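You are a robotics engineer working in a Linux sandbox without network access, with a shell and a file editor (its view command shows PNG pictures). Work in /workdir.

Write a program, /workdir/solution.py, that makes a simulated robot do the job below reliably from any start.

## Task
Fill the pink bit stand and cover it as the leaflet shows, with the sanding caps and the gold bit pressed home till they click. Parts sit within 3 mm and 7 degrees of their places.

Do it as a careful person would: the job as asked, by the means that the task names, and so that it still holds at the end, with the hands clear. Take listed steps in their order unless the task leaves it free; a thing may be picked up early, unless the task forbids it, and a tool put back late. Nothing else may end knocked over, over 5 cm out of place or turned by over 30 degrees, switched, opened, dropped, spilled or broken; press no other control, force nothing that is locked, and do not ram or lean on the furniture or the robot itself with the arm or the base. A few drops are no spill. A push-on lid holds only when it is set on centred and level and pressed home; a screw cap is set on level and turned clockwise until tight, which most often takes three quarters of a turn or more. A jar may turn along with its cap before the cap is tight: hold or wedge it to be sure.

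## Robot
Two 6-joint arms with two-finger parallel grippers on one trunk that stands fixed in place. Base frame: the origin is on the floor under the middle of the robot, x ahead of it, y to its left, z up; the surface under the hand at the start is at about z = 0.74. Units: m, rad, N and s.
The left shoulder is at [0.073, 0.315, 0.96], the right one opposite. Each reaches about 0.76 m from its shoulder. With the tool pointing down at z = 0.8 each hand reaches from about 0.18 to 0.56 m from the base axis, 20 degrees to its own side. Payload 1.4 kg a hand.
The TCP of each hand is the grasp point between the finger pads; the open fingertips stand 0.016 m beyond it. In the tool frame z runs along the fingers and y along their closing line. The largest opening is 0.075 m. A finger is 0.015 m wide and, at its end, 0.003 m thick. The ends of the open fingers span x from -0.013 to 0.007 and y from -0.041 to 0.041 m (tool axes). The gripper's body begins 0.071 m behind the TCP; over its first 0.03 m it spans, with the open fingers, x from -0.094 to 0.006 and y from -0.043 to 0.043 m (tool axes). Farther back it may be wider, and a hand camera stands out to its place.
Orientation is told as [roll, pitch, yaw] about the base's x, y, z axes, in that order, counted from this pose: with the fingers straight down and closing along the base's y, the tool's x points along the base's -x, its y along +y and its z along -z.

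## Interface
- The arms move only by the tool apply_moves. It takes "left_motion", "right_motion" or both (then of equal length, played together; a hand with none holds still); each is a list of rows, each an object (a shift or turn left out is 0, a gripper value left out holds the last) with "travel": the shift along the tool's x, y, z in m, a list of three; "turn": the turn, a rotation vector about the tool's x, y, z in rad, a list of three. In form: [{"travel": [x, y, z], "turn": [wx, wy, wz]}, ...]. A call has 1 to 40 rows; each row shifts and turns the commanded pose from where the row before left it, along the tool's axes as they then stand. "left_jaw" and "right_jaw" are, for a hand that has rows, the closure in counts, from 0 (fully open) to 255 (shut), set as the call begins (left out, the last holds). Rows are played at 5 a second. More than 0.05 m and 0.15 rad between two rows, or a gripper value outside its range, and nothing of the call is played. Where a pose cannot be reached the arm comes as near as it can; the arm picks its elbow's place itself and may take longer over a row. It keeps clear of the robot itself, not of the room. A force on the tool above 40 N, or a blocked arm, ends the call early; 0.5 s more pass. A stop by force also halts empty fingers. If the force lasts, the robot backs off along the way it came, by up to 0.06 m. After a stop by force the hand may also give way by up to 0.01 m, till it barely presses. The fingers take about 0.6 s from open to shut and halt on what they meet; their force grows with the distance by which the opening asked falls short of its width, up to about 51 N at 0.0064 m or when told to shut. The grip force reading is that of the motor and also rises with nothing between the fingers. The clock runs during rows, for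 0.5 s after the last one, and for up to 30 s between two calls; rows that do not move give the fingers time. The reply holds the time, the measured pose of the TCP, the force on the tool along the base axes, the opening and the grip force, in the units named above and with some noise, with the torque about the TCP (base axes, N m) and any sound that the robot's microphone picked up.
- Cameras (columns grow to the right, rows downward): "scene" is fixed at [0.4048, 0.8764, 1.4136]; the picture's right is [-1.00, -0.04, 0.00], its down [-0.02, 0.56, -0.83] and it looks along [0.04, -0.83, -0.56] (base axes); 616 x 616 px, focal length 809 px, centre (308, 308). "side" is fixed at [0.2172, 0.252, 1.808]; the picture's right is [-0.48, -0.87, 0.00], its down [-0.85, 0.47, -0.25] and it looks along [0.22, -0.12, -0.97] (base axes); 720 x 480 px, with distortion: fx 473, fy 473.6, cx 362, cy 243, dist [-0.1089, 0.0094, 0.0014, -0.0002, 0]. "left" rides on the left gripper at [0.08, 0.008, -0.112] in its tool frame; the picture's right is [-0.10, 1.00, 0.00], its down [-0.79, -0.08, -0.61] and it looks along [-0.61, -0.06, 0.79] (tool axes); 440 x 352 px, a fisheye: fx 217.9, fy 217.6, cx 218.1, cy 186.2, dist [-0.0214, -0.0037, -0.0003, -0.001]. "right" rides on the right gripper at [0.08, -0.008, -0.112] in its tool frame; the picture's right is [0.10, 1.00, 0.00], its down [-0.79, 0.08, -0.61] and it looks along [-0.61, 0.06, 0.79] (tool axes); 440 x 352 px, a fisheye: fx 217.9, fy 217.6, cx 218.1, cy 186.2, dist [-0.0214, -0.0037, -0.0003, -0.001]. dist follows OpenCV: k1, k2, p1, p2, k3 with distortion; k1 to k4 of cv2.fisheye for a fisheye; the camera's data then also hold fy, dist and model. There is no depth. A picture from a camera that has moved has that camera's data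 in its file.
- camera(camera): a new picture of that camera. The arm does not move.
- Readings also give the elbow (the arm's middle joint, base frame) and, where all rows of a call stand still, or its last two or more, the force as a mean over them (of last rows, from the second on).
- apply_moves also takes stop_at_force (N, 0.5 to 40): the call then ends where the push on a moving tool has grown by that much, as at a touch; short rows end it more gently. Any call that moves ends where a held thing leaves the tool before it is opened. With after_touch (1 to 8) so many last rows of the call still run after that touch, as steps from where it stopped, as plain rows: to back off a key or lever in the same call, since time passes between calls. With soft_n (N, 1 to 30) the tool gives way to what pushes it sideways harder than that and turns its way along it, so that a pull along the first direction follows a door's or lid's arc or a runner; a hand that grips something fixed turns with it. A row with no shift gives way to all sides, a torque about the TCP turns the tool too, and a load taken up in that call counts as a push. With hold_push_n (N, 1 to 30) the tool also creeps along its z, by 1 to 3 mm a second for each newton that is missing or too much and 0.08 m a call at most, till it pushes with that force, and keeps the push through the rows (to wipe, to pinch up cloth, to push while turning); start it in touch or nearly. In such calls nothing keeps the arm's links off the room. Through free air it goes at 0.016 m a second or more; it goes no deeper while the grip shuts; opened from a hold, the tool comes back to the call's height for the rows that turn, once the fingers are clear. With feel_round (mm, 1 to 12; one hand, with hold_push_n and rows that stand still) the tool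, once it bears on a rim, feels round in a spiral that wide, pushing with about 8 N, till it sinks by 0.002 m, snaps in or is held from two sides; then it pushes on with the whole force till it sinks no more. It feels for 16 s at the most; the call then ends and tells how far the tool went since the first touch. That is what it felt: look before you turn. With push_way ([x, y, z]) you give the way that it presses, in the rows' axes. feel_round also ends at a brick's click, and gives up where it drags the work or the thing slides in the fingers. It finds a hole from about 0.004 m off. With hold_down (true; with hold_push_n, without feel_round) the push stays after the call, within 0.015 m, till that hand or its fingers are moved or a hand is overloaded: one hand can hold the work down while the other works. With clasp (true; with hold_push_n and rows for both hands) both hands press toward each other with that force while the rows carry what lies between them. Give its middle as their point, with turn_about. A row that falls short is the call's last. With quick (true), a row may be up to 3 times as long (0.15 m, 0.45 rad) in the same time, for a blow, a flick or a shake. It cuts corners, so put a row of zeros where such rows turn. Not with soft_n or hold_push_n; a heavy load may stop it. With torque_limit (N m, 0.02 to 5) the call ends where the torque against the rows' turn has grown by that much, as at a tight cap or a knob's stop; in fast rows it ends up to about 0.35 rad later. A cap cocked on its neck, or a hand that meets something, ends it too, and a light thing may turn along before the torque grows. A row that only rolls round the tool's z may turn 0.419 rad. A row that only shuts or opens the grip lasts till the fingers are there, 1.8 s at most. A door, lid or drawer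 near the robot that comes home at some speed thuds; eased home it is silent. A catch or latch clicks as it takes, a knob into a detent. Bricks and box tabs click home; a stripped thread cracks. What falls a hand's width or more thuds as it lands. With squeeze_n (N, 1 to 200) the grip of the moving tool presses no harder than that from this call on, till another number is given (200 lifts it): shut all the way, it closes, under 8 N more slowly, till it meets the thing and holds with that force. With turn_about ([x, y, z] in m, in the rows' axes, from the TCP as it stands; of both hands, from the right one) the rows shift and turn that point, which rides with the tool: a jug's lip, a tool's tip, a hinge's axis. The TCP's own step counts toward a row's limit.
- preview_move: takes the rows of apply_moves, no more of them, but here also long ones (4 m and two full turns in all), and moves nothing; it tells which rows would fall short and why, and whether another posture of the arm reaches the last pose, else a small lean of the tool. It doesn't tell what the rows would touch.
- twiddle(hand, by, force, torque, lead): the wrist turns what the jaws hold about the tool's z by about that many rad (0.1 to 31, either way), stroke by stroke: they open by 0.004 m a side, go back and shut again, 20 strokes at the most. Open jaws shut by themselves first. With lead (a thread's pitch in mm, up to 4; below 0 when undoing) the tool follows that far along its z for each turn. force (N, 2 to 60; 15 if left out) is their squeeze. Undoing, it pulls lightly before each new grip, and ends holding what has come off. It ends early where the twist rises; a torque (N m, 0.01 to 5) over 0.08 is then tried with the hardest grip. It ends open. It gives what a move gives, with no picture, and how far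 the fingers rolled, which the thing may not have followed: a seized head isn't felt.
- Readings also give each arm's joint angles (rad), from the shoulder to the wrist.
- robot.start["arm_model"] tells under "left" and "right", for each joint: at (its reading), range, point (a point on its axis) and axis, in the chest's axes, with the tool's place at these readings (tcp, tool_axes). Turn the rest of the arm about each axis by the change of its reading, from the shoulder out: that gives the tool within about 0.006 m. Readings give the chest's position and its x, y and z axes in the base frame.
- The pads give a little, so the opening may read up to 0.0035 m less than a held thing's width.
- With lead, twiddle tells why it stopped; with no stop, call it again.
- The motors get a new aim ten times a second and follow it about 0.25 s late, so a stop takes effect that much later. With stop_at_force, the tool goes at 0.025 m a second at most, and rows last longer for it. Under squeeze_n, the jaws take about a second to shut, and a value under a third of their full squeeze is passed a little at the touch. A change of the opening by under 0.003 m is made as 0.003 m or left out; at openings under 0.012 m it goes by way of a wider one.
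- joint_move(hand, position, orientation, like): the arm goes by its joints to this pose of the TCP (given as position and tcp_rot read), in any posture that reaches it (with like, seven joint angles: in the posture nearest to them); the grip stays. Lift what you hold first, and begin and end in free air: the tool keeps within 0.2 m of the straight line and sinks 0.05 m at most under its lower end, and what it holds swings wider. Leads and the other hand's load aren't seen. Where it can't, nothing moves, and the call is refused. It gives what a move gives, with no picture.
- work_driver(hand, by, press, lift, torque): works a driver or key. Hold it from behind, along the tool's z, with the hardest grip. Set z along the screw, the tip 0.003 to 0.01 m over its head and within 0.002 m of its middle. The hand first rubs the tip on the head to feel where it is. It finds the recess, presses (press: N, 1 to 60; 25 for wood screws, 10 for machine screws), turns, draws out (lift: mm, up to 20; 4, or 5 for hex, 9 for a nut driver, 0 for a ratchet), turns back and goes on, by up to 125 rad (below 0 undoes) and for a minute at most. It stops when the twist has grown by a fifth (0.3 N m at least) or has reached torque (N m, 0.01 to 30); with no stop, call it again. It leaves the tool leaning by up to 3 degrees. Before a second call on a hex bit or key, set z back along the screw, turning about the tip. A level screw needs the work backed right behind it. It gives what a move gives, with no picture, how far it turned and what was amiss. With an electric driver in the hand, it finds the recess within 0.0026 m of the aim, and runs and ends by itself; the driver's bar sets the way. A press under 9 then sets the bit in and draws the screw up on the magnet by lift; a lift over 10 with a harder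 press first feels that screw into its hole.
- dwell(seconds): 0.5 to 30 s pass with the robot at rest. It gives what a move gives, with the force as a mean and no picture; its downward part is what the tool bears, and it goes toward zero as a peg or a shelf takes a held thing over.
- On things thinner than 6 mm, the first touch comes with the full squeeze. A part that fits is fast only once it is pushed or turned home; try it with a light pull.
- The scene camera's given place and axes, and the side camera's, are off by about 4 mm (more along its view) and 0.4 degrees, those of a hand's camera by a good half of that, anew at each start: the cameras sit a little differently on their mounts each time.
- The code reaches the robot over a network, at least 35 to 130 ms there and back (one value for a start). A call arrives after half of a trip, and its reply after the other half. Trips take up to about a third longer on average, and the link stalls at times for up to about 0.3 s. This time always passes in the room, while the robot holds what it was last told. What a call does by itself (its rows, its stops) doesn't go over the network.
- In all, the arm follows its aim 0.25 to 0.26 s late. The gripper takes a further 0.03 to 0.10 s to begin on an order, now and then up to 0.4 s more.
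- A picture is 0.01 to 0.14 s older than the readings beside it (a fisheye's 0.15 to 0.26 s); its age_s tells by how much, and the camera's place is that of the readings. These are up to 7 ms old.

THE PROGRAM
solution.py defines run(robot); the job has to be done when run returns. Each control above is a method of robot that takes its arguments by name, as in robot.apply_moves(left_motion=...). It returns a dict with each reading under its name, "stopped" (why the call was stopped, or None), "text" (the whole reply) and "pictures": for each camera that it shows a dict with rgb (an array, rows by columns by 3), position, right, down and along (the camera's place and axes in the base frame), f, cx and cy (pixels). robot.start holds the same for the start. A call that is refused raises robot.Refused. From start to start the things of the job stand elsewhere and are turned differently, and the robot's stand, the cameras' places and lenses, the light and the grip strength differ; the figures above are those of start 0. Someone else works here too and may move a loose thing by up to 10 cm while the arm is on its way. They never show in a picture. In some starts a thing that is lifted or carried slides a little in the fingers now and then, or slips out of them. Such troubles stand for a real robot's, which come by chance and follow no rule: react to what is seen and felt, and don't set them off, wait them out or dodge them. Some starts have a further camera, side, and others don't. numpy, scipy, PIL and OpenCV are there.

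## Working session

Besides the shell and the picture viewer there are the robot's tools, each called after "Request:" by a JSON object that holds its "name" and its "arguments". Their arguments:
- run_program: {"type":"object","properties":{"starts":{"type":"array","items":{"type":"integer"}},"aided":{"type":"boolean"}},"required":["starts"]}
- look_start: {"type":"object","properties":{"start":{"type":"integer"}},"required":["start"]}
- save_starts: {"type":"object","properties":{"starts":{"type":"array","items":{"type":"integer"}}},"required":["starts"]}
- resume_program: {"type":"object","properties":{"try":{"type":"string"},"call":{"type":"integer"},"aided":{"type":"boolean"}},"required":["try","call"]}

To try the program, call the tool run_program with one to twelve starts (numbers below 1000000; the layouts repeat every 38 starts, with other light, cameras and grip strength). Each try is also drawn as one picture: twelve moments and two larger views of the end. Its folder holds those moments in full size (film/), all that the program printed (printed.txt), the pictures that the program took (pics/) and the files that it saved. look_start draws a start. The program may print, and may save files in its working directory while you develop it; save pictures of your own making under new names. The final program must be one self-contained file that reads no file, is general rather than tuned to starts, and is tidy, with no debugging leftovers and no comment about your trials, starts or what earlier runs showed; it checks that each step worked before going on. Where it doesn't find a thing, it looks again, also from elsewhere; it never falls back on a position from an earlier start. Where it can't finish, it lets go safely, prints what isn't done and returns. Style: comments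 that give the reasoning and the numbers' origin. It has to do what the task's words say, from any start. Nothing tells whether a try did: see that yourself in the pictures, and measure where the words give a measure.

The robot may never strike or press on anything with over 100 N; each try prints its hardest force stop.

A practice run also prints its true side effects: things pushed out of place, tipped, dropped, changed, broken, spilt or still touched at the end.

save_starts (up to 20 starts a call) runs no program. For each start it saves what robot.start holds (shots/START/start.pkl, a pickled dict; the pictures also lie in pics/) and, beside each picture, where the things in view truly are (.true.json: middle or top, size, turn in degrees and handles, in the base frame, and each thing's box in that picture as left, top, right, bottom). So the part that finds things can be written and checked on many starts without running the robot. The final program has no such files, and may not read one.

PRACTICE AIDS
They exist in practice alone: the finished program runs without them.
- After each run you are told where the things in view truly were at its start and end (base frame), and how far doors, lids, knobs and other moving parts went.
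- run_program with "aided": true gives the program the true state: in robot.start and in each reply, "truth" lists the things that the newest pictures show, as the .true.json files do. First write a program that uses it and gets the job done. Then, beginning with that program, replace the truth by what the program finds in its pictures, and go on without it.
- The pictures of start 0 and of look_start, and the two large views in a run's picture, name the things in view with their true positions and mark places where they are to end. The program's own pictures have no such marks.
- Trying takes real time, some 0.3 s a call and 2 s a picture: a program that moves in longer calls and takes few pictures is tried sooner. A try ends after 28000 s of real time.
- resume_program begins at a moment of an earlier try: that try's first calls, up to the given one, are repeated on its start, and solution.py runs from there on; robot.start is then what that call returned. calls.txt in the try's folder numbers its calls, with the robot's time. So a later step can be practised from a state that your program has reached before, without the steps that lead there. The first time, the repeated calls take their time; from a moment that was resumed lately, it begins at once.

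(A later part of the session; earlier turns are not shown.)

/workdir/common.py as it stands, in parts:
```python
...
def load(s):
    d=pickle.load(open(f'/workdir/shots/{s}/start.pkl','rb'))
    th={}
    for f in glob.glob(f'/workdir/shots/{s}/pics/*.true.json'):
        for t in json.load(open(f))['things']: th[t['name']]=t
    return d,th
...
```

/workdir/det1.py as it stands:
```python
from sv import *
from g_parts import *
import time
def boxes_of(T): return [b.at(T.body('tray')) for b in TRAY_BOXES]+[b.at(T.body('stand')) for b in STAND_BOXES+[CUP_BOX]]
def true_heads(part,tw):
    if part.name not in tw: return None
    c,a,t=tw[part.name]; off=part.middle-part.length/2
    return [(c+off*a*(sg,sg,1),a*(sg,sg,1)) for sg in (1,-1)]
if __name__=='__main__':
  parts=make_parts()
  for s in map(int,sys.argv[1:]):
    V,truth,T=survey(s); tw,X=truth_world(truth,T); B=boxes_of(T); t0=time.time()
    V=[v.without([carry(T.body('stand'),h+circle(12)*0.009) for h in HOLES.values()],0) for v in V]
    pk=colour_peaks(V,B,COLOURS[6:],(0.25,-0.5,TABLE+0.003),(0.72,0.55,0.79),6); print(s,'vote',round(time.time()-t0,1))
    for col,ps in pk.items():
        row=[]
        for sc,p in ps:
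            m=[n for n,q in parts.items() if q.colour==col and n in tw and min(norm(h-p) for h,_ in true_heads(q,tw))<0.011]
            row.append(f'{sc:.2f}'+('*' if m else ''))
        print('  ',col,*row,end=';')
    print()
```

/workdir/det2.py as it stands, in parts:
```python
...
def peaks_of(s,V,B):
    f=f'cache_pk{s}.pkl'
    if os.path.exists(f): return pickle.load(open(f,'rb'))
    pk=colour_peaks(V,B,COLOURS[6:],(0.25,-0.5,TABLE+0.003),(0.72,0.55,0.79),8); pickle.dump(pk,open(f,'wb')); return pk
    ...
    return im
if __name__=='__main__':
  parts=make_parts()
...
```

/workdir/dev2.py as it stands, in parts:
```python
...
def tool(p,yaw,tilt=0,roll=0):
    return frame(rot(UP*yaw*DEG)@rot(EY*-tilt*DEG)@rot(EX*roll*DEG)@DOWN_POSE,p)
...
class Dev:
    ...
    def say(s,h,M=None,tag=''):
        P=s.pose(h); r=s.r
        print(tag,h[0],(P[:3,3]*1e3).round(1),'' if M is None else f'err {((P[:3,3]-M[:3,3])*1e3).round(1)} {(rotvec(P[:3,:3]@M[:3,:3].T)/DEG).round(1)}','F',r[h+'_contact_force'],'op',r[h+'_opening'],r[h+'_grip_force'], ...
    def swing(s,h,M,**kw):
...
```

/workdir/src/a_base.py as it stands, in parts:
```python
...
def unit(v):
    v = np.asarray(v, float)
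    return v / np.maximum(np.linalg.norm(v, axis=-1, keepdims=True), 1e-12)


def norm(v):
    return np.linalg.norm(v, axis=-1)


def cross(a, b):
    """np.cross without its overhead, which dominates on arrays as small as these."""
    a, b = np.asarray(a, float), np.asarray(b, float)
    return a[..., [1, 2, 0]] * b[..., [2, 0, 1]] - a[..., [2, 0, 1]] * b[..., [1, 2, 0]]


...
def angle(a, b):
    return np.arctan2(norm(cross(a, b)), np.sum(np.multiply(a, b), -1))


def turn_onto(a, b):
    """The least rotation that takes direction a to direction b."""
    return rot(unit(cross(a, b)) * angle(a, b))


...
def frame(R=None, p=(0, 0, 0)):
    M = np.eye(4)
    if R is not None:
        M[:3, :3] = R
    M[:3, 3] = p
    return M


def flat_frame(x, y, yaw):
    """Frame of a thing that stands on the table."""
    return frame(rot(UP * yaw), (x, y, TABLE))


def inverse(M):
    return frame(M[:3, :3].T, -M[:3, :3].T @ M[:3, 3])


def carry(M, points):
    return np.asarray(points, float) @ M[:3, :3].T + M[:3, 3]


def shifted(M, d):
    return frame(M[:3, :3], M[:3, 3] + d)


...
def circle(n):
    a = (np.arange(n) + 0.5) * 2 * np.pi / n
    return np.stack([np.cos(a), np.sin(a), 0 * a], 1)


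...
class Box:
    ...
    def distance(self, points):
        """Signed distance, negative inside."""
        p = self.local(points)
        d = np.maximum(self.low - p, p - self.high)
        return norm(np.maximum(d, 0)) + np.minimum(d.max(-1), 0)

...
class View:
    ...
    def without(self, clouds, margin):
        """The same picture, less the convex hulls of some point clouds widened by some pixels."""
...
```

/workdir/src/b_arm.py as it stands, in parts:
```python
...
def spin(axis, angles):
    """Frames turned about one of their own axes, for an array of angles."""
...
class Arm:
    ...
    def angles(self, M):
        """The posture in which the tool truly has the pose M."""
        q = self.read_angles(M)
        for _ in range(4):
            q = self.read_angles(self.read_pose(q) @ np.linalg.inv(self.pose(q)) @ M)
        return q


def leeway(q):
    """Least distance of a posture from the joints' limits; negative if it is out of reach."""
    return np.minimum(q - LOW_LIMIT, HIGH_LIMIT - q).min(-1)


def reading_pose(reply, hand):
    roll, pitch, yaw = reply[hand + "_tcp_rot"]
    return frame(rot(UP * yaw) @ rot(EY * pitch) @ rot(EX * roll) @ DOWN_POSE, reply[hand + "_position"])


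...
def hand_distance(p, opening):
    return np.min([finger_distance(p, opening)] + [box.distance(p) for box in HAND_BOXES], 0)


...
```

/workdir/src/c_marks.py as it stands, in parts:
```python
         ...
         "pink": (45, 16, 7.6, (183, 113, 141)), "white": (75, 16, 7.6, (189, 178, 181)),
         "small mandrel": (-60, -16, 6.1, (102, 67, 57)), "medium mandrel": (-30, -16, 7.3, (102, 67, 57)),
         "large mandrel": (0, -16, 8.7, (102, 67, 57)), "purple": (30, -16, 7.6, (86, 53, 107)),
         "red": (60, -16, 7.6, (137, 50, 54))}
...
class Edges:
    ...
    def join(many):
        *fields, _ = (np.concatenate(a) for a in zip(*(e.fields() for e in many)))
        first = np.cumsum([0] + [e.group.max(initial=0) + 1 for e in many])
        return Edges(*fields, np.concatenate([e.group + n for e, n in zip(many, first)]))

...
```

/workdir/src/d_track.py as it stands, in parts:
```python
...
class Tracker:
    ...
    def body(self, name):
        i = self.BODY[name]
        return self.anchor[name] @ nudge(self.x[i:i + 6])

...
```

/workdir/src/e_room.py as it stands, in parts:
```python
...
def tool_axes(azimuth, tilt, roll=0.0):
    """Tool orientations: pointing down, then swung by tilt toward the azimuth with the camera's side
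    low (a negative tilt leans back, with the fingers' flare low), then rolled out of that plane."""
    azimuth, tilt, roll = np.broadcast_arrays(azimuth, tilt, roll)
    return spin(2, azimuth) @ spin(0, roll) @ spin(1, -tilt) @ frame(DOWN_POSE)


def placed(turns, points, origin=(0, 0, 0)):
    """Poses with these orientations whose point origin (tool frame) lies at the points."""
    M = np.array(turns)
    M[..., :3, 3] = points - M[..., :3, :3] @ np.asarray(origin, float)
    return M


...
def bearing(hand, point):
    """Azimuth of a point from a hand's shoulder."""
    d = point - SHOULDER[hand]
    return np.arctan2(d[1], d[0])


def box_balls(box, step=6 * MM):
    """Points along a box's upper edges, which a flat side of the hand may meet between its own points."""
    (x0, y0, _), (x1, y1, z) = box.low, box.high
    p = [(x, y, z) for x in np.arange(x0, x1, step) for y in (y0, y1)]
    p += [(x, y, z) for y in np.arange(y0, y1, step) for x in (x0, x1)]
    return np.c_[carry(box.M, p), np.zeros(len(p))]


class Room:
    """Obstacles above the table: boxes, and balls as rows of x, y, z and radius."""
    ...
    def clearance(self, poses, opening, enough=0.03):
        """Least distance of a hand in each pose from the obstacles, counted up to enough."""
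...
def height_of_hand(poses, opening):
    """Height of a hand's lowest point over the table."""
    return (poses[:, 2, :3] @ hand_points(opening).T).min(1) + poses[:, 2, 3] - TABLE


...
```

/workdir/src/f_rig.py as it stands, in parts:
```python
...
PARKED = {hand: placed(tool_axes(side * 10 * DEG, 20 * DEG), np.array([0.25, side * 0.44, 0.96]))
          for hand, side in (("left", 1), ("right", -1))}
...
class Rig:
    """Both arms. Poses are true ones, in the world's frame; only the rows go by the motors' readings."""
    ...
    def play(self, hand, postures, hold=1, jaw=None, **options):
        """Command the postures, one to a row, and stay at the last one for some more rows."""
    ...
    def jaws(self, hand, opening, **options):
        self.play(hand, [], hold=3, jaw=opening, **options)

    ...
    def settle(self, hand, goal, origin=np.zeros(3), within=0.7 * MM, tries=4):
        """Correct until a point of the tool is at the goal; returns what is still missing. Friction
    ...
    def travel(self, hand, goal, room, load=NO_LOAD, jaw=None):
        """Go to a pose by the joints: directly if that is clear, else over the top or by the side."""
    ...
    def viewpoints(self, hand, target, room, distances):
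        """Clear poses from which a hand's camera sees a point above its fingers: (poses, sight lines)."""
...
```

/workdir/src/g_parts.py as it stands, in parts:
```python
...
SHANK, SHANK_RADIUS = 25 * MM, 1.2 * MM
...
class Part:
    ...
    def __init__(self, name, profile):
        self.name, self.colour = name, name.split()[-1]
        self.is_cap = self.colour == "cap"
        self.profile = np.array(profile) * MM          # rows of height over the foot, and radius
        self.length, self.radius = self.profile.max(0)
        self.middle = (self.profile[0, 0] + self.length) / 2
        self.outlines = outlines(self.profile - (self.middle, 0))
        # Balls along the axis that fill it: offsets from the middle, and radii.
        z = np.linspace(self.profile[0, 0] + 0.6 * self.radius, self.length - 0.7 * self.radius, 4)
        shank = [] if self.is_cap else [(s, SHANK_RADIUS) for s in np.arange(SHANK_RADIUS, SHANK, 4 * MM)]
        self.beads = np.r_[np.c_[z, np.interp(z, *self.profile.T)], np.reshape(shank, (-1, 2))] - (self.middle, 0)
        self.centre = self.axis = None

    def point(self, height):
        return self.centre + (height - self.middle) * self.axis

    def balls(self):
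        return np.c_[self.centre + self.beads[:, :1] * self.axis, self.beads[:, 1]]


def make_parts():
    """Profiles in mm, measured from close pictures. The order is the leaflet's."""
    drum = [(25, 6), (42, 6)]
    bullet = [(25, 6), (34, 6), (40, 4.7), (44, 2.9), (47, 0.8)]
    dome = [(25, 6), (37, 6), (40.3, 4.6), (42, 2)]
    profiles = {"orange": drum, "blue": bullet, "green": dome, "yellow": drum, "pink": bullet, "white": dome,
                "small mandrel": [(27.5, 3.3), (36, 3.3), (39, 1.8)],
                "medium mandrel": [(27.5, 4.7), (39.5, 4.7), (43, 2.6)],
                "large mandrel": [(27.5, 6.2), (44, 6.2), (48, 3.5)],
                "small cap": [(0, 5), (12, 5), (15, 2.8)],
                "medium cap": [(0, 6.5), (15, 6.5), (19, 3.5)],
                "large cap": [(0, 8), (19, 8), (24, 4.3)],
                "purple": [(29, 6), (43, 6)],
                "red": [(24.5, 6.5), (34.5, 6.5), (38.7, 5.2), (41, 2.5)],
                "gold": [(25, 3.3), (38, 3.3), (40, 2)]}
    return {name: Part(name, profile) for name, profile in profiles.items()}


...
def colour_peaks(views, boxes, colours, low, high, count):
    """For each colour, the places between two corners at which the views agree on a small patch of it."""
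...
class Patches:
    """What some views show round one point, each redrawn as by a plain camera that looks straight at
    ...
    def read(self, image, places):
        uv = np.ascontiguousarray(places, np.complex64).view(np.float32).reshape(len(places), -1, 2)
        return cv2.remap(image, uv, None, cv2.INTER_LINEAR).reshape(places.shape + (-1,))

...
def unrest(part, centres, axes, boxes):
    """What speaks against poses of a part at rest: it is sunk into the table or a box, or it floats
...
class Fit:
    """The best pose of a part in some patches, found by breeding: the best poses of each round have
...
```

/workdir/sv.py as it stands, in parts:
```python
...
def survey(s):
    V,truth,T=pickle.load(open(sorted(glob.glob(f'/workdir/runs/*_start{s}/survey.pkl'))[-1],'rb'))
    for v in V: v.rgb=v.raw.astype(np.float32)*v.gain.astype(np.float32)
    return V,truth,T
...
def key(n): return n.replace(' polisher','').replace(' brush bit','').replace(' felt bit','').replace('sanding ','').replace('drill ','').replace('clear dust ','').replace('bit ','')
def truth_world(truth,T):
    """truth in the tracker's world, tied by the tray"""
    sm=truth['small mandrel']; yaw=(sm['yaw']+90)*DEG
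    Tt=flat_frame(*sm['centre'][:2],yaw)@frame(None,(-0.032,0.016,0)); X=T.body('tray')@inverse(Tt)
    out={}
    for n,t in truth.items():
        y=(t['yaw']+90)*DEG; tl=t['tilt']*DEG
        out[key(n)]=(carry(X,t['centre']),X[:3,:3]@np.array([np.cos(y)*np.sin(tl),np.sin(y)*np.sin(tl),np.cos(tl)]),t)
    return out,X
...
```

View /workdir/view/a.png

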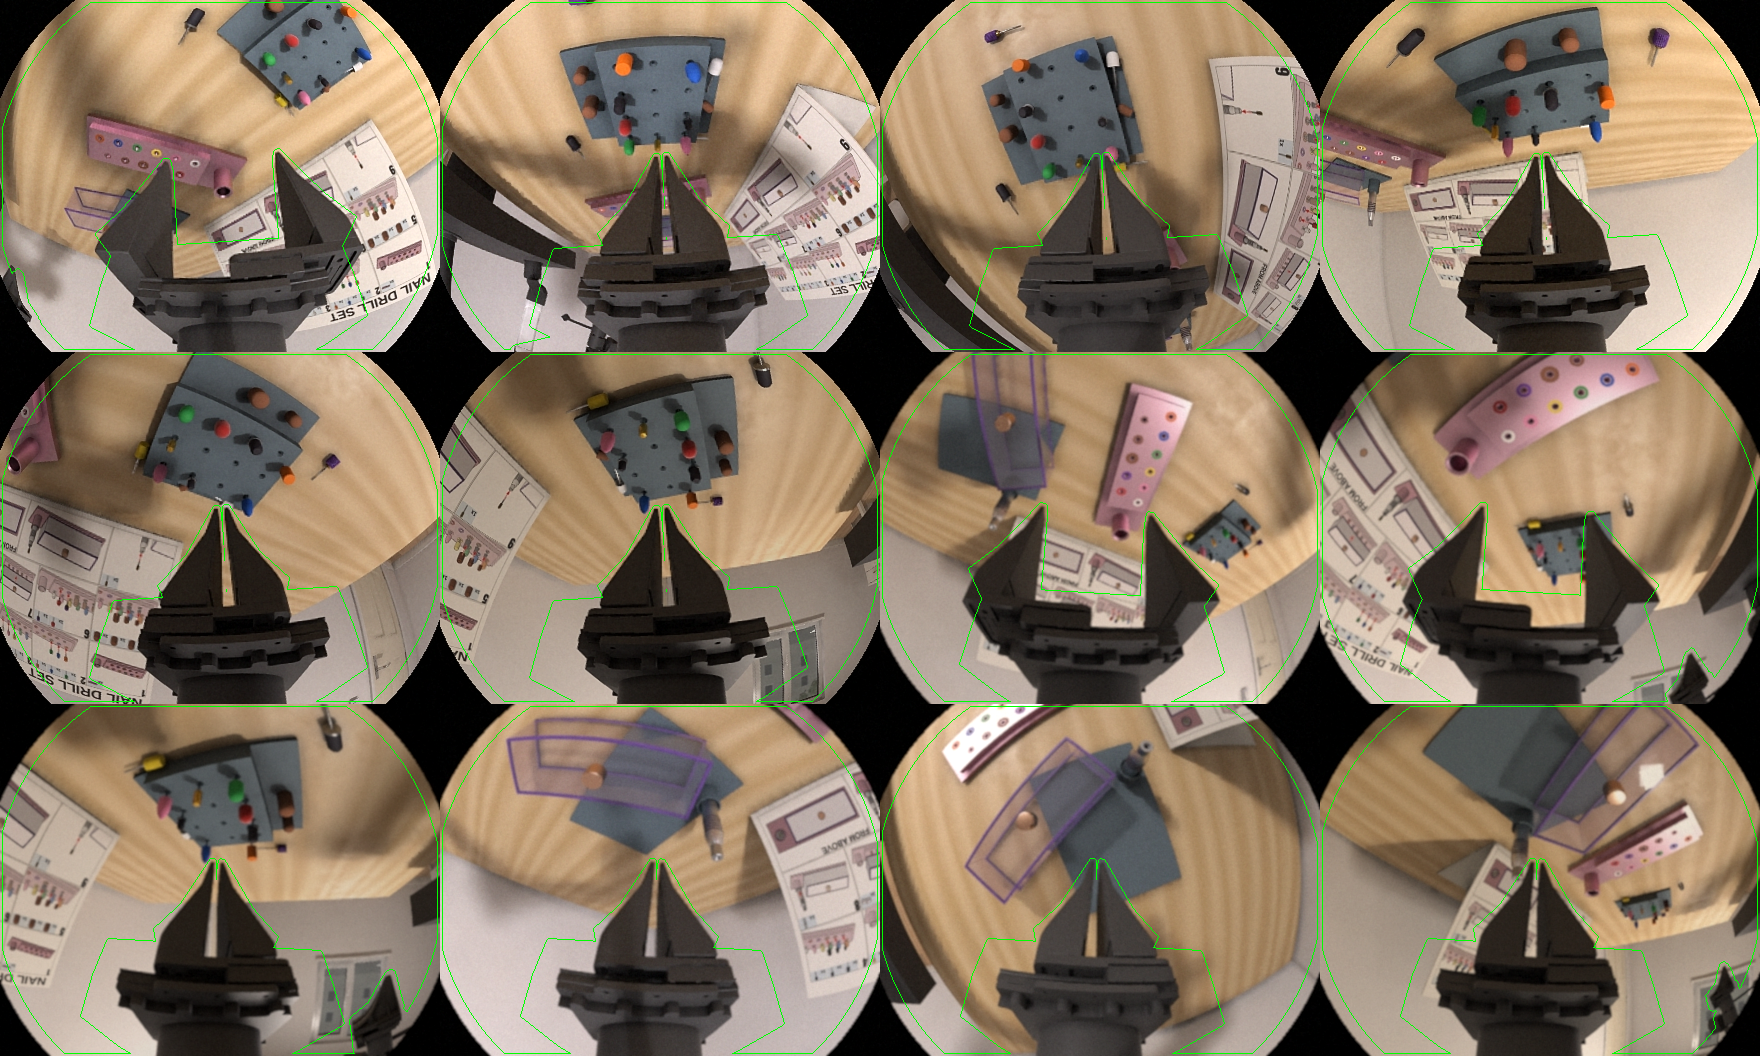

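```bash
cd /workdir && python - <<'EOF'
p='src/g_parts.py'; s=open(p).read()
s=s.replace('''        self.centre = self.axis = None

''','''        # Its radius at every millimetre of its height, for the pads. A mandrel has a steel collar.
        self.heights = np.arange(0.5 * MM, self.length, MM)
        self.radii = np.interp(self.heights, *self.profile.T, left=SHANK_RADIUS)
        if self.colour == "mandrel":
            self.radii[(self.heights > SHANK) & (self.heights < self.profile[0, 0])] = self.radius + 1.2 * MM
        self.centre = self.axis = None

''')
s=s.replace('''    def balls(self):
        return np.c_[self.centre + self.beads[:, :1] * self.axis, self.beads[:, 1]]
''','''    def frame(self):
        """A frame at its foot, with z along it."""
        return frame(turn_onto(UP, self.axis) if self.axis[2] > -0.999 else DOWN_POSE, self.point(0))

    def put(self, M):
        self.centre, self.axis = carry(M, UP * self.middle), M[:3, 2]

    def balls(self, M=None):
        M = self.frame() if M is None else M
        return np.c_[carry(M, (self.beads[:, :1] + self.middle) * UP), self.beads[:, 1]]
''')
open(p,'w').write(s)
EOF
cat > src/h_plan.py <<'EOF'
from g_parts import *


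# ---------------------------------------------------------------- planning a grasp
# Each way to do a step gets a risk, a rough chance of trouble, and the least risky is taken.

SPINS = np.arange(0, 360, 10) * DEG
LET_GO = 6 * MM                    # the jaws open by this much to release a part


class Hold:
    """A way to have a part between the pads. slant is the angle from the fingers' direction to the
    part's foot, toward the camera; the point at that height of its axis lies at depth along the tool."""

    def __init__(self, part, slant, height, depth):
        self.slant, self.height = slant, height
        self.origin = np.array([0.001, 0, depth])
        turn = rot(EY * (slant + np.pi))
        self.M = frame(turn, self.origin - height * turn[:, 2])            # the part in the tool's frame
        x, _, z = carry(self.M, part.heights[:, None] * UP).T
        inside = np.min([FINGER_EDGE - x, TIP - z, 0.7 * (x - np.interp(z, FINGER_Z, FINGER_FLARE))], 0)
        # The pads may meet what lies up to 1.5 mm outside them, and can count on what is as far inside.
        self.width = 2 * part.radii[inside > -1.5 * MM].max()
        borne = inside[(inside > 1.5 * MM) & (part.radii > self.width / 2 - 0.4 * MM)]
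        self.by_shank = self.width < 3 * MM
        self.risk = 0.2 * np.exp(-len(borne) / 3) + 0.3 * np.exp(-borne.max(initial=0) / (1.5 * MM)) + 0.03 * self.by_shank
        balls = part.balls(self.M)
        if not len(borne) or np.min(hand_distance(balls[:, :3], self.width + MM) - balls[:, 3]) < 0:
            self.risk = np.inf


@functools.lru_cache(maxsize=None)
def holds_of(part):
    head = np.arange(part.profile[0, 0] + 4 * MM, part.length - 1.9 * MM, 3 * MM)
    shank = [] if part.is_cap else [0.007, 0.013, 0.018]
    slants = np.r_[-135:-50:10, -45:50:15, 55:136:10] * DEG
    holds = [Hold(part, slant, height, depth) for slant in slants for height in [*head, *shank]
             for depth in (0.008, 0.0115, 0.0138)]
    return [hold for hold in holds if hold.risk < 0.3]


def nearness(clearance):
    """Risk of passing a thing this closely, when place and motion are each good to a millimetre."""
    return np.where(clearance > 0, 0.25 * np.exp(-np.maximum(clearance, 0) / (1.4 * MM)), 0.25 - clearance / (12 * MM))


def pose_risks(arm, poses, opening, fixed, loose):
    """Risk of having a hand in each pose, among things that give way and things that do not."""
    risk = np.full(len(poses), np.inf)
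    at = np.flatnonzero(poses[:, 2, 2] < -0.4)
    at = at[height_of_hand(poses[at], opening) > 0.5 * MM]
    free = leeway(arm.angles(poses[at]))
    at, free = at[free > 0.06], free[free > 0.06]
    hard = fixed.clearance(poses[at], opening, 0.008)
    at, free, hard = (a[hard > -0.5 * MM] for a in (at, free, hard))
    risk[at] = (nearness(hard) + 0.3 * nearness(height_of_hand(poses[at], opening))
                + nearness(loose.clearance(poses[at], opening, 0.008)) + 0.03 * np.exp(-free / 0.15))
    return risk


def hold_risks(arm, M, holds, extra, fixed, loose, spins=SPINS):
    """Tool poses and their risks for each hold and each spin about a part at M, with the jaws open by extra."""
    poses = M @ spin(2, spins) @ np.array([inverse(hold.M) for hold in holds])[:, None]
    risks = np.full(poses.shape[:2], np.inf)
    openings = np.round([hold.width + extra for hold in holds], 3)
    for opening in np.unique(openings):
        these = openings == opening
        risks[these] = pose_risks(arm, poses[these].reshape(-1, 4, 4), opening, fixed, loose).reshape(-1, len(spins))
    return poses, risks


def approach_risk(arm, pose, opening, fixed, loose):
    """The worst on the way straight down to a pose."""
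    above = np.array([shifted(pose, UP * h * MM) for h in (0, 4, 8, 13, 19, 26, 35)])
    return pose_risks(arm, above, round(opening, 3), fixed, loose).max()


class Grasp:
    def __init__(self, risk, hand=None, hold=None, pose=None, opening=None, direct=False):
        self.risk, self.hand, self.hold, self.pose, self.opening, self.direct = risk, hand, hold, pose, opening, direct


def best_grasp(arms, M, holds, onward, fixed, loose):
    """The least risky way to take a part at M; onward gives, by hand, what each hold risks later on."""
    options = []
    for hand, later in onward.items():
        later = later + [hold.risk for hold in holds]
        usable = np.flatnonzero(later < np.inf)
        for extra in (5 * MM, 9 * MM, 14 * MM) if len(usable) else ():
            poses, risks = hold_risks(arms[hand], M, [holds[i] for i in usable], extra, fixed, loose)
            total = risks + later[usable, None]
            for i, j in zip(*np.unravel_index(np.argsort(total, None)[:25], total.shape)):
                options.append((total[i, j], later[usable[i]], hand, holds[usable[i]], poses[i, j], extra))
    best = Grasp(np.inf)
    for total, later, hand, hold, pose, extra in sorted(options, key=lambda option: option[0]):
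        if total >= best.risk:
            break
        risk = later + approach_risk(arms[hand], pose, hold.width + extra, fixed, loose)
        if risk < best.risk:
            best = Grasp(risk, hand, hold, pose, hold.width + extra)
    return best
EOF
cat > plan1.py <<'EOF'
from det2 import *
from h_plan import *
def fit_all(s):
    f=f'cache_fit{s}.pkl'
    V,truth,T=survey(s); tw,X=truth_world(truth,T); B=boxes_of(T); parts=make_parts()
    if os.path.exists(f): res=pickle.load(open(f,'rb'))
    else:
        V=[v.without([carry(T.body('stand'),h+circle(12)*0.009) for h in HOLES.values()],0) for v in V]
        pk=peaks_of(s,V,B); res={}
        for n,part in parts.items():
            th=true_heads(part,tw); cands=pk[part.colour]
            if th is not None: sc,p=min(cands,key=lambda c:min(norm(h-c[1]) for h,_ in th))
            elif n=='gold': sc,p=cands[0]
            else: sc,p=[c for c in cands if min(norm(c[1]-res[k][0]) for k in ('small cap','medium cap'))>0.012][0]
            P=Patches(V,p,part.colour,B)
            ff=Fit(part,P,p,UP,3*MM,2,lambda c,a:unrest(part,c,a,B)); res[n]=(ff.centre,ff.axis)
            if th is not None: res[n]=min(th,key=lambda t:norm(t[0]-ff.centre)+0.001*angle(t[1],ff.axis))
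        pickle.dump(res,open(f,'wb'))
    for n,p in parts.items(): p.centre,p.axis=res[n]
    return parts,T,B,tw
if __name__=='__main__':
  for s in map(int,sys.argv[1:]):
    parts,T,B,tw=fit_all(s); S=T.body('stand'); t0=time.time(); row=[]
    for n,part in parts.items():
        near=[p.balls() for p in parts.values() if norm(p.centre-part.centre)<0.2]
        fixed=Room(B,[box_balls(b) for b in B]); loose=Room([],near); holds=holds_of(part)
        if n in HOLES: G=S@frame(None,HOLES[n]-UP*0.010)
        elif part.is_cap: G=S@frame(None,HOLES[n.replace('cap','mandrel')]+UP*0.02)
        else: G=S@frame(None,CUP+UP*0.05)
        on={}
        for h in HANDS:
            on[h]=hold_risks(T.arms[h],G,holds,LET_GO,fixed,Room())[1].min(1)+np.where([k.by_shank for k in holds],np.inf,0)
        d=best_grasp(T.arms,part.frame(),holds,on,fixed,loose)
        a=best_grasp(T.arms,part.frame(),holds,{h:np.zeros(len(holds)) for h in HANDS},fixed,loose)
        row.append(f'{n[:3]}{"^" if part.axis[2]>0.9 else "_"} {d.risk:.2f}/{a.risk:.2f}')
        part.put(G@frame(None,-UP*0.004))
    print(s,round(time.time()-t0),len(holds),' '.join(row))
EOF
python plan1.py 1 2 3 4
```

```text
1 20 483 ora_ 0.10/0.09 blu^ 0.01/0.01 gre_ 0.10/0.08 yel_ inf/0.22 pin^ 0.01/0.01 whi_ inf/0.19 sma^ 0.04/0.03 med_ inf/0.06 lar_ inf/0.05 sma_ inf/0.22 med^ 0.03/0.03 lar_ 0.09/0.05 pur_ inf/0.14 red_ inf/0.14 gol^ 0.01/0.01
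2 40 483 ora_ inf/0.31 blu^ 0.01/0.01 gre^ 0.01/0.01 yel^ 0.01/0.00 pin^ 0.01/0.01 whi^ 0.01/0.01 sma^ 0.04/0.03 med_ inf/0.05 lar_ 0.12/0.08 sma^ 0.05/0.04 med_ inf/0.09 lar^ 0.01/0.01 pur^ 0.01/0.00 red_ inf/inf gol^ 0.01/0.01
3 40 483 ora^ 0.01/0.00 blu^ 0.01/0.01 gre^ 0.01/0.01 yel_ inf/0.19 pin^ 0.01/0.01 whi_ inf/inf sma^ 0.04/0.03 med^ 0.02/0.01 lar_ 0.09/0.04 sma_ inf/inf med^ 0.03/0.03 lar^ 0.01/0.01 pur_ 0.12/0.06 red^ 0.01/0.01 gol^ 0.01/0.01
4 28 483 ora^ 0.01/0.00 blu_ inf/0.08 gre_ inf/0.10 yel^ 0.01/0.00 pin_ 0.32/0.13 whi_ inf/0.17 sma^ 0.09/0.03 med^ 0.02/0.01 lar^ 0.01/0.00 sma_ inf/inf med^ 0.03/0.03 lar^ 0.01/0.01 pur_ 0.30/0.05 red_ inf/0.09 gol^ 0.01/0.01
```

```bash
cd /workdir && cat > devrig.py <<'EOF'
"""dev only: robot wrapper that records truth and views"""
import sys,pickle,time; sys.path.insert(0,'/workdir/src'); sys.path.insert(0,'/workdir')
from h_plan import *
from sv import key
np.set_printoptions(precision=1,suppress=True,linewidth=170)
class Spy:
    def __init__(s,robot): s.r=robot; s.truth={}; s.Refused=robot.Refused; s.start=robot.start; s.n=0; s.note(robot.start)
    def note(s,r):
        for t in r.get('truth',[]): s.truth[key(t['name'])]=t
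        return r
    def camera(s,camera): s.n+=1; return s.note(s.r.camera(camera=camera))
    def apply_moves(s,**k): s.n+=1; return s.note(s.r.apply_moves(**k))
    def dwell(s,**k): s.n+=1; return s.note(s.r.dwell(**k))
def slim(v,rig):
    w=copy.copy(v); w.rgb=None; w.gain=rig.gain[v.camera].copy(); w.shared={}; w.poses={h:rig.pose(h) for h in HANDS}; w.openings={h:rig.opening(h) for h in HANDS}; w.bodies={n:rig.tracker.body(n) for n in rig.tracker.anchor}; return w
LOG=open('log.txt','a')
def log(*a): print(*a,file=LOG,flush=True)
EOF
cat > solution.py <<'EOF'
import sys,os; sys.path.insert(0,'/workdir')
from devrig import *
FOG=Room([Box((0.3,-0.6,0),(0.8,0.6,0.80)),Box((0.38,-0.5,0),(0.8,-0.06,0.855)),Box((0.67,-0.6,0),(0.9,0.6,1.1))])
START=int(os.getcwd().split('start')[-1])
class Test:
    def __init__(s,robot):
        s.spy=Spy(robot); s.rig=Rig(s.spy); s.parts=make_parts(); s.dump=[]; s.extra=[]; s.held=None
    def boxes(s):
        T=s.rig.tracker; return [b.at(T.body('tray')) for b in TRAY_BOXES]+[b.at(T.body('stand')) for b in STAND_BOXES+[CUP_BOX]]
    def fixed(s): B=s.boxes(); return Room(B+s.extra,[box_balls(b) for b in B])
    def loose(s,but=None): return Room([],[p.balls() for p in s.parts.values() if p.centre is not None and p is not but])
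    def room(s,but=None): return Room(s.boxes()+s.extra+FOG.boxes[2:],[s.loose(but).balls])
    def look(s,hand,tag=''):
        v=s.rig.look(hand); s.dump.append((tag,slim(v,s.rig),dict(s.spy.truth))); return v
    def see(s,hand,target,az,el,dist,jaw=None,room=FOG):
        target=np.array(target); a=bearing(hand,target)+az*DEG
        want=np.array([np.cos(a)*np.cos(el*DEG),np.sin(a)*np.cos(el*DEG),-np.sin(el*DEG)])
        poses,sight=s.rig.viewpoints(hand,target,room,(dist,dist*1.15,dist*1.3))
        i=np.argmin(angle(sight,want)+2*np.log(norm(sight)))
        s.rig.travel(hand,poses[i],room,jaw=jaw); return s.look(hand,'see')
    def true(s,name):
        t=s.spy.truth[name]; y=(t['yaw']+90)*DEG; tl=t['tilt']*DEG
        return carry(s.X,t['centre']),s.X[:3,:3]@np.array([np.cos(y)*np.sin(tl),np.sin(y)*np.sin(tl),np.cos(tl)])
    def survey(s):
        rig=s.rig; see=s.see
        for h in HANDS: rig.travel(h,PARKED[h],FOG)
        V=[see('right',(0.48,-0.12,0.75),0,58,0.32), see('right',(0.48,0.0,0.75),10,62,0.26)]; rig.travel('right',PARKED['right'],FOG)
        V+=[see('left',(0.48,0.14,0.75),0,58,0.32), see('left',(0.48,0.05,0.75),-25,65,0.28)]
        t=rig.tracker.body('tray')[:3,3]+UP*0.015
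        for az,el,d in ((-70,45,0.2),(-20,85,0.19),(0,42,0.17),(45,60,0.19),(85,45,0.2)): V.append(see('left',t+(0.03*EX if el>80 else 0),az,el,d,0.004))
        sm=s.spy.truth['small mandrel']
        s.X=rig.tracker.body('tray')@inverse(flat_frame(*sm['centre'][:2],(sm['yaw']+90)*DEG)@frame(None,(-0.032,0.016,0)))
        c=s.spy.truth['cover']; s.extra=[Box((-0.1,-0.038,0),(0.1,0.038,0.085),None,s.X@flat_frame(*c['centre'][:2],c['yaw']*DEG)),
                                         Box((-0.014,-0.014,0),(0.014,0.014,0.115),None,s.X@flat_frame(*s.spy.truth['handpiece']['centre'][:2],0))]
        B=s.boxes(); V=[v.without([carry(rig.tracker.body('stand'),h+circle(12)*0.009) for h in HOLES.values()],0) for v in V]
        pk=colour_peaks(V,B,COLOURS[6:],(0.3,-0.1,TABLE+0.003),(0.68,0.45,0.79),8)
        for n,part in s.parts.items():
            cands=pk[part.colour]
            if n in s.spy.truth: p=min(cands,key=lambda c:norm(s.true(n)[0]-c[1]))[1]
            elif n=='gold': p=cands[0][1]
            else: p=[c for c in cands if min(norm(c[1]-s.parts[k].centre) for k in ('small cap','medium cap'))>0.012][0][1]
            f=Fit(part,Patches(V,p,part.colour,B),p,UP,3*MM,2,lambda c,a:unrest(part,c,a,B))
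            if f.axis[2]<-0.8: f.axis=UP
            part.centre,part.axis=f.centre,f.axis
            if f.axis[2]>0.93: part.axis=UP; part.centre[2]=0.746+part.middle
        s.V=V
    def onward(s,part,G):
        holds=holds_of(part)
        return {h:hold_risks(s.rig.arms[h],G,holds,LET_GO,s.fixed(),s.loose(part))[1].min(1)+np.where([k.by_shank for k in holds],np.inf,0) for h in HANDS}
    def pick(s,part,g,squeeze=12):
        rig=s.rig; h=g.hand
        log('pick',part.name,h,f'risk {g.risk:.2f} slant {g.hold.slant/DEG:.0f} h {g.hold.height/MM:.0f} depth {g.hold.origin[2]/MM:.1f} w {g.hold.width/MM:.1f} open {g.opening/MM:.0f} z',g.pose[:3,2].round(2).tolist())
        if norm(rig.pose(OTHER[h])[:3,3]-PARKED[OTHER[h]][:3,3])>0.05: rig.travel(OTHER[h],PARKED[OTHER[h]],s.room())
        rig.travel(h,shifted(g.pose,UP*0.035),s.room(),jaw=g.opening)
        v=s.look(h,'hover '+part.name)
        rig.line(h,carry(g.pose,g.hold.origin)+UP*0.012-rig.pose(h)[:3,:3]@g.hold.origin); rig.settle(h,carry(g.pose,g.hold.origin)+UP*0.012,g.hold.origin)
        rig.line(h,carry(g.pose,g.hold.origin)-rig.pose(h)[:3,:3]@g.hold.origin); miss=rig.settle(h,carry(g.pose,g.hold.origin),g.hold.origin,tries=2)
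        s.look(h,'down '+part.name)
        rig.play(h,[],hold=6,jaw=0,squeeze_n=squeeze); o=rig.opening(h)
        M=inverse(rig.pose(h))@part.frame()
        rig.line(h,rig.pose(h)[:3,3]+UP*0.035)
        log('  marks',v.marks,'miss',miss/MM,'opening',o/MM,rig.opening(h)/MM,'grip',rig.reply[h+'_grip_force'],'turn',gap(rig.pose(h),g.pose)[1]/DEG)
        s.look(h,'lifted '+part.name)
    def watch(s,hand,part,target,n=2):
        rig=s.rig; w=OTHER[hand]; V=[s.look(hand,'own '+part.name)]; room=s.room(part); dirs=[unit(target-V[0].eye)]
        for k in range(n):
            poses,sight=rig.viewpoints(w,target,room,(0.14,0.17,0.2,0.24)); d=unit(sight)
            line=target-sight[:,None]*np.linspace(0.06,1,16)[:,None]
            clear=np.minimum(hand_distance(carry(inverse(rig.pose(hand)),line),rig.opening(hand)),room.distance(line)).min(1)
            div=np.min([np.arcsin(np.abs(cross(unit(d*(1,1,0)),unit(e*(1,1,0)))[:,2])) for e in dirs],0)
            el=-np.arcsin(d[:,2])
            sc=np.minimum(div,1)-1.2*np.log(norm(sight))-np.abs(el-38*DEG)-np.maximum(0.004-clear,0)*300
            i=sc.argmax(); rig.travel(w,poses[i],room,jaw=0.004); dirs.append(d[i]); V.append(s.look(w,'watch '+part.name))
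            log(f'  watch div {div[i]/DEG:.0f} el {el[i]/DEG:.0f} d {norm(sight[i]):.2f} clear {clear[i]/MM:.0f}',V[-1].marks,V[0].marks)
        return V
    def true_frame(s,part,expect):
        c,a=s.true(part.name)
        st=s.spy.truth['stand']; St=flat_frame(*st['centre'][:2],st['yaw']*DEG)@frame(None,(-0.0243,0,0))
        a=max([a,a*(-1,-1,1)],key=lambda x:x@expect[:3,2])
        return frame(turn_onto(UP,a),c-a*part.length/2)
    def insert(s,part,g,G,deep,n=2):
        rig=s.rig; h=g.hand
        poses,risks=hold_risks(rig.arms[h],G,[g.hold],LET_GO,s.fixed(),s.loose(part)); goal=poses[0,risks[0].argmin()]
        log('  goal risk',risks.min().round(2),'z',goal[:3,2].round(2).tolist())
        M=g.hold.M
        rig.travel(h,shifted(goal,UP*(deep+0.012)),s.room(part),part.balls(M))
        s.watch(h,part,carry(rig.pose(h)@M,UP*0.008),n)
        if part.name in s.spy.truth:
            F=s.true_frame(part,rig.pose(h)@M); E=rig.pose(h)@M
            log('  in hand: foot off',(F[:3,3]-E[:3,3])@rig.pose(h)[:3,:3]/MM,'axis off',angle(F[:3,2],E[:3,2])/DEG,'tilt',angle(F[:3,2],UP)/DEG)
            M=inverse(rig.pose(h))@F
        foot=M[:3,3]
        rig.settle(h,G[:3,3]+UP*(deep+0.004),foot)
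        rig.line(h,G[:3,3]-rig.pose(h)[:3,:3]@foot,pace=0.006)
        log('  down miss',(G[:3,3]-carry(rig.pose(h),foot))/MM,rig.reply[h+'_contact_force'],[l for l in rig.reply['text'].splitlines() if 'heard' in l])
        s.look(OTHER[h],'in '+part.name)
        rig.jaws(h,g.hold.width+LET_GO); rig.line(h,rig.pose(h)[:3,3]+UP*0.04)
        s.look(OTHER[h],'after '+part.name)
        if part.name in s.spy.truth:
            F=s.true_frame(part,G); log('  result',(F[:3,3]-G[:3,3])/MM,angle(F[:3,2],UP)/DEG); part.put(F)
        else: part.put(G)
    def press(s,hand,top,force,tag):
        rig=s.rig; arm=rig.arms[hand]; tip=np.array([0.0018,0,TIP])
        az,tl=[a.ravel() for a in np.meshgrid(bearing(hand,top)+np.arange(-60,61,15)*DEG,np.arange(0,46,5)*DEG)]
        poses=placed(tool_axes(az,tl),top+UP*0.008,tip); ok=leeway(arm.angles(poses))>0.15
        i=np.argmin(np.where(ok,tl+0.1*np.abs(az-bearing(hand,top)),9)); log('press tilt',tl[i]/DEG)
        rig.travel(hand,poses[i],s.room(),jaw=0); s.look(hand,'prepress'); rig.settle(hand,top+UP*0.003,tip)
        for f in force:
            rig.play(hand,[],hold=12,hold_push_n=f,push_way=(-UP@rig.pose(hand)[:3,:3]).tolist()); rig.aim[hand]=reading_pose(rig.reply,hand)
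            log('  push',f,(carry(rig.pose(hand),tip)-top)/MM,rig.reply[hand+'_contact_force'],rig.reply['text'].replace('\n',' | ')[:60],[l for l in rig.reply['text'].splitlines() if not l.startswith(('left','right','time','chest'))])
            s.look(OTHER[hand],'push '+tag)
            if tag in s.spy.truth: log('   truth',(s.true(tag)[0]-top)/MM,s.spy.truth[tag]['tilt'])
        rig.line(hand,rig.pose(hand)[:3,3]+UP*0.05); rig.line(hand,rig.pose(hand)[:3,3]+UP*0.02); s.look(OTHER[hand],'pressed '+tag)
        if tag in s.spy.truth: log('   truth',(s.true(tag)[0]-top)/MM,s.spy.truth[tag]['tilt'])
    def bit(s,name):
        part=s.parts[name]; G=s.rig.tracker.body('stand')@frame(None,HOLES[name]-UP*0.010)
        g=best_grasp(s.rig.arms,part.frame(),holds_of(part),s.onward(part,G),s.fixed(),s.loose())
        if g.risk>0.5: log('no grasp',name); return
        s.pick(part,g); s.insert(part,g,G,0.010)
    def cap(s,size):
        part=s.parts[size+' cap']; m=s.parts[size+' mandrel']; G=frame(None,m.point(m.length)-UP*0.005)
        g=best_grasp(s.rig.arms,part.frame(),holds_of(part),{h:hold_risks(s.rig.arms[h],shifted(G,UP*0.005),holds_of(part),LET_GO,s.fixed(),Room())[1].min(1) for h in HANDS},s.fixed(),s.loose())
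        s.pick(part,g,8); s.insert(part,g,G,0.005,1)
        s.press(g.hand,part.point(part.length),(5,12,20,30),part.name)
def run(robot):
    t=Test(robot)
    try:
        t.survey()
        for step in {3:['medium mandrel','medium','large mandrel','purple'],1:['orange','green','small mandrel','blue'],2:['small mandrel','small','large mandrel','large'],4:['pink','medium mandrel','medium','large mandrel','large']}[START]:
            (t.bit if step in HOLES else t.cap)(step)
    except Setback as e: log('SETBACK',e)
    finally: pickle.dump(t.dump,open('dump.pkl','wb'))
    print(t.rig.reply['time_s'],time.process_time())
EOF
```

```text
(no output)
```

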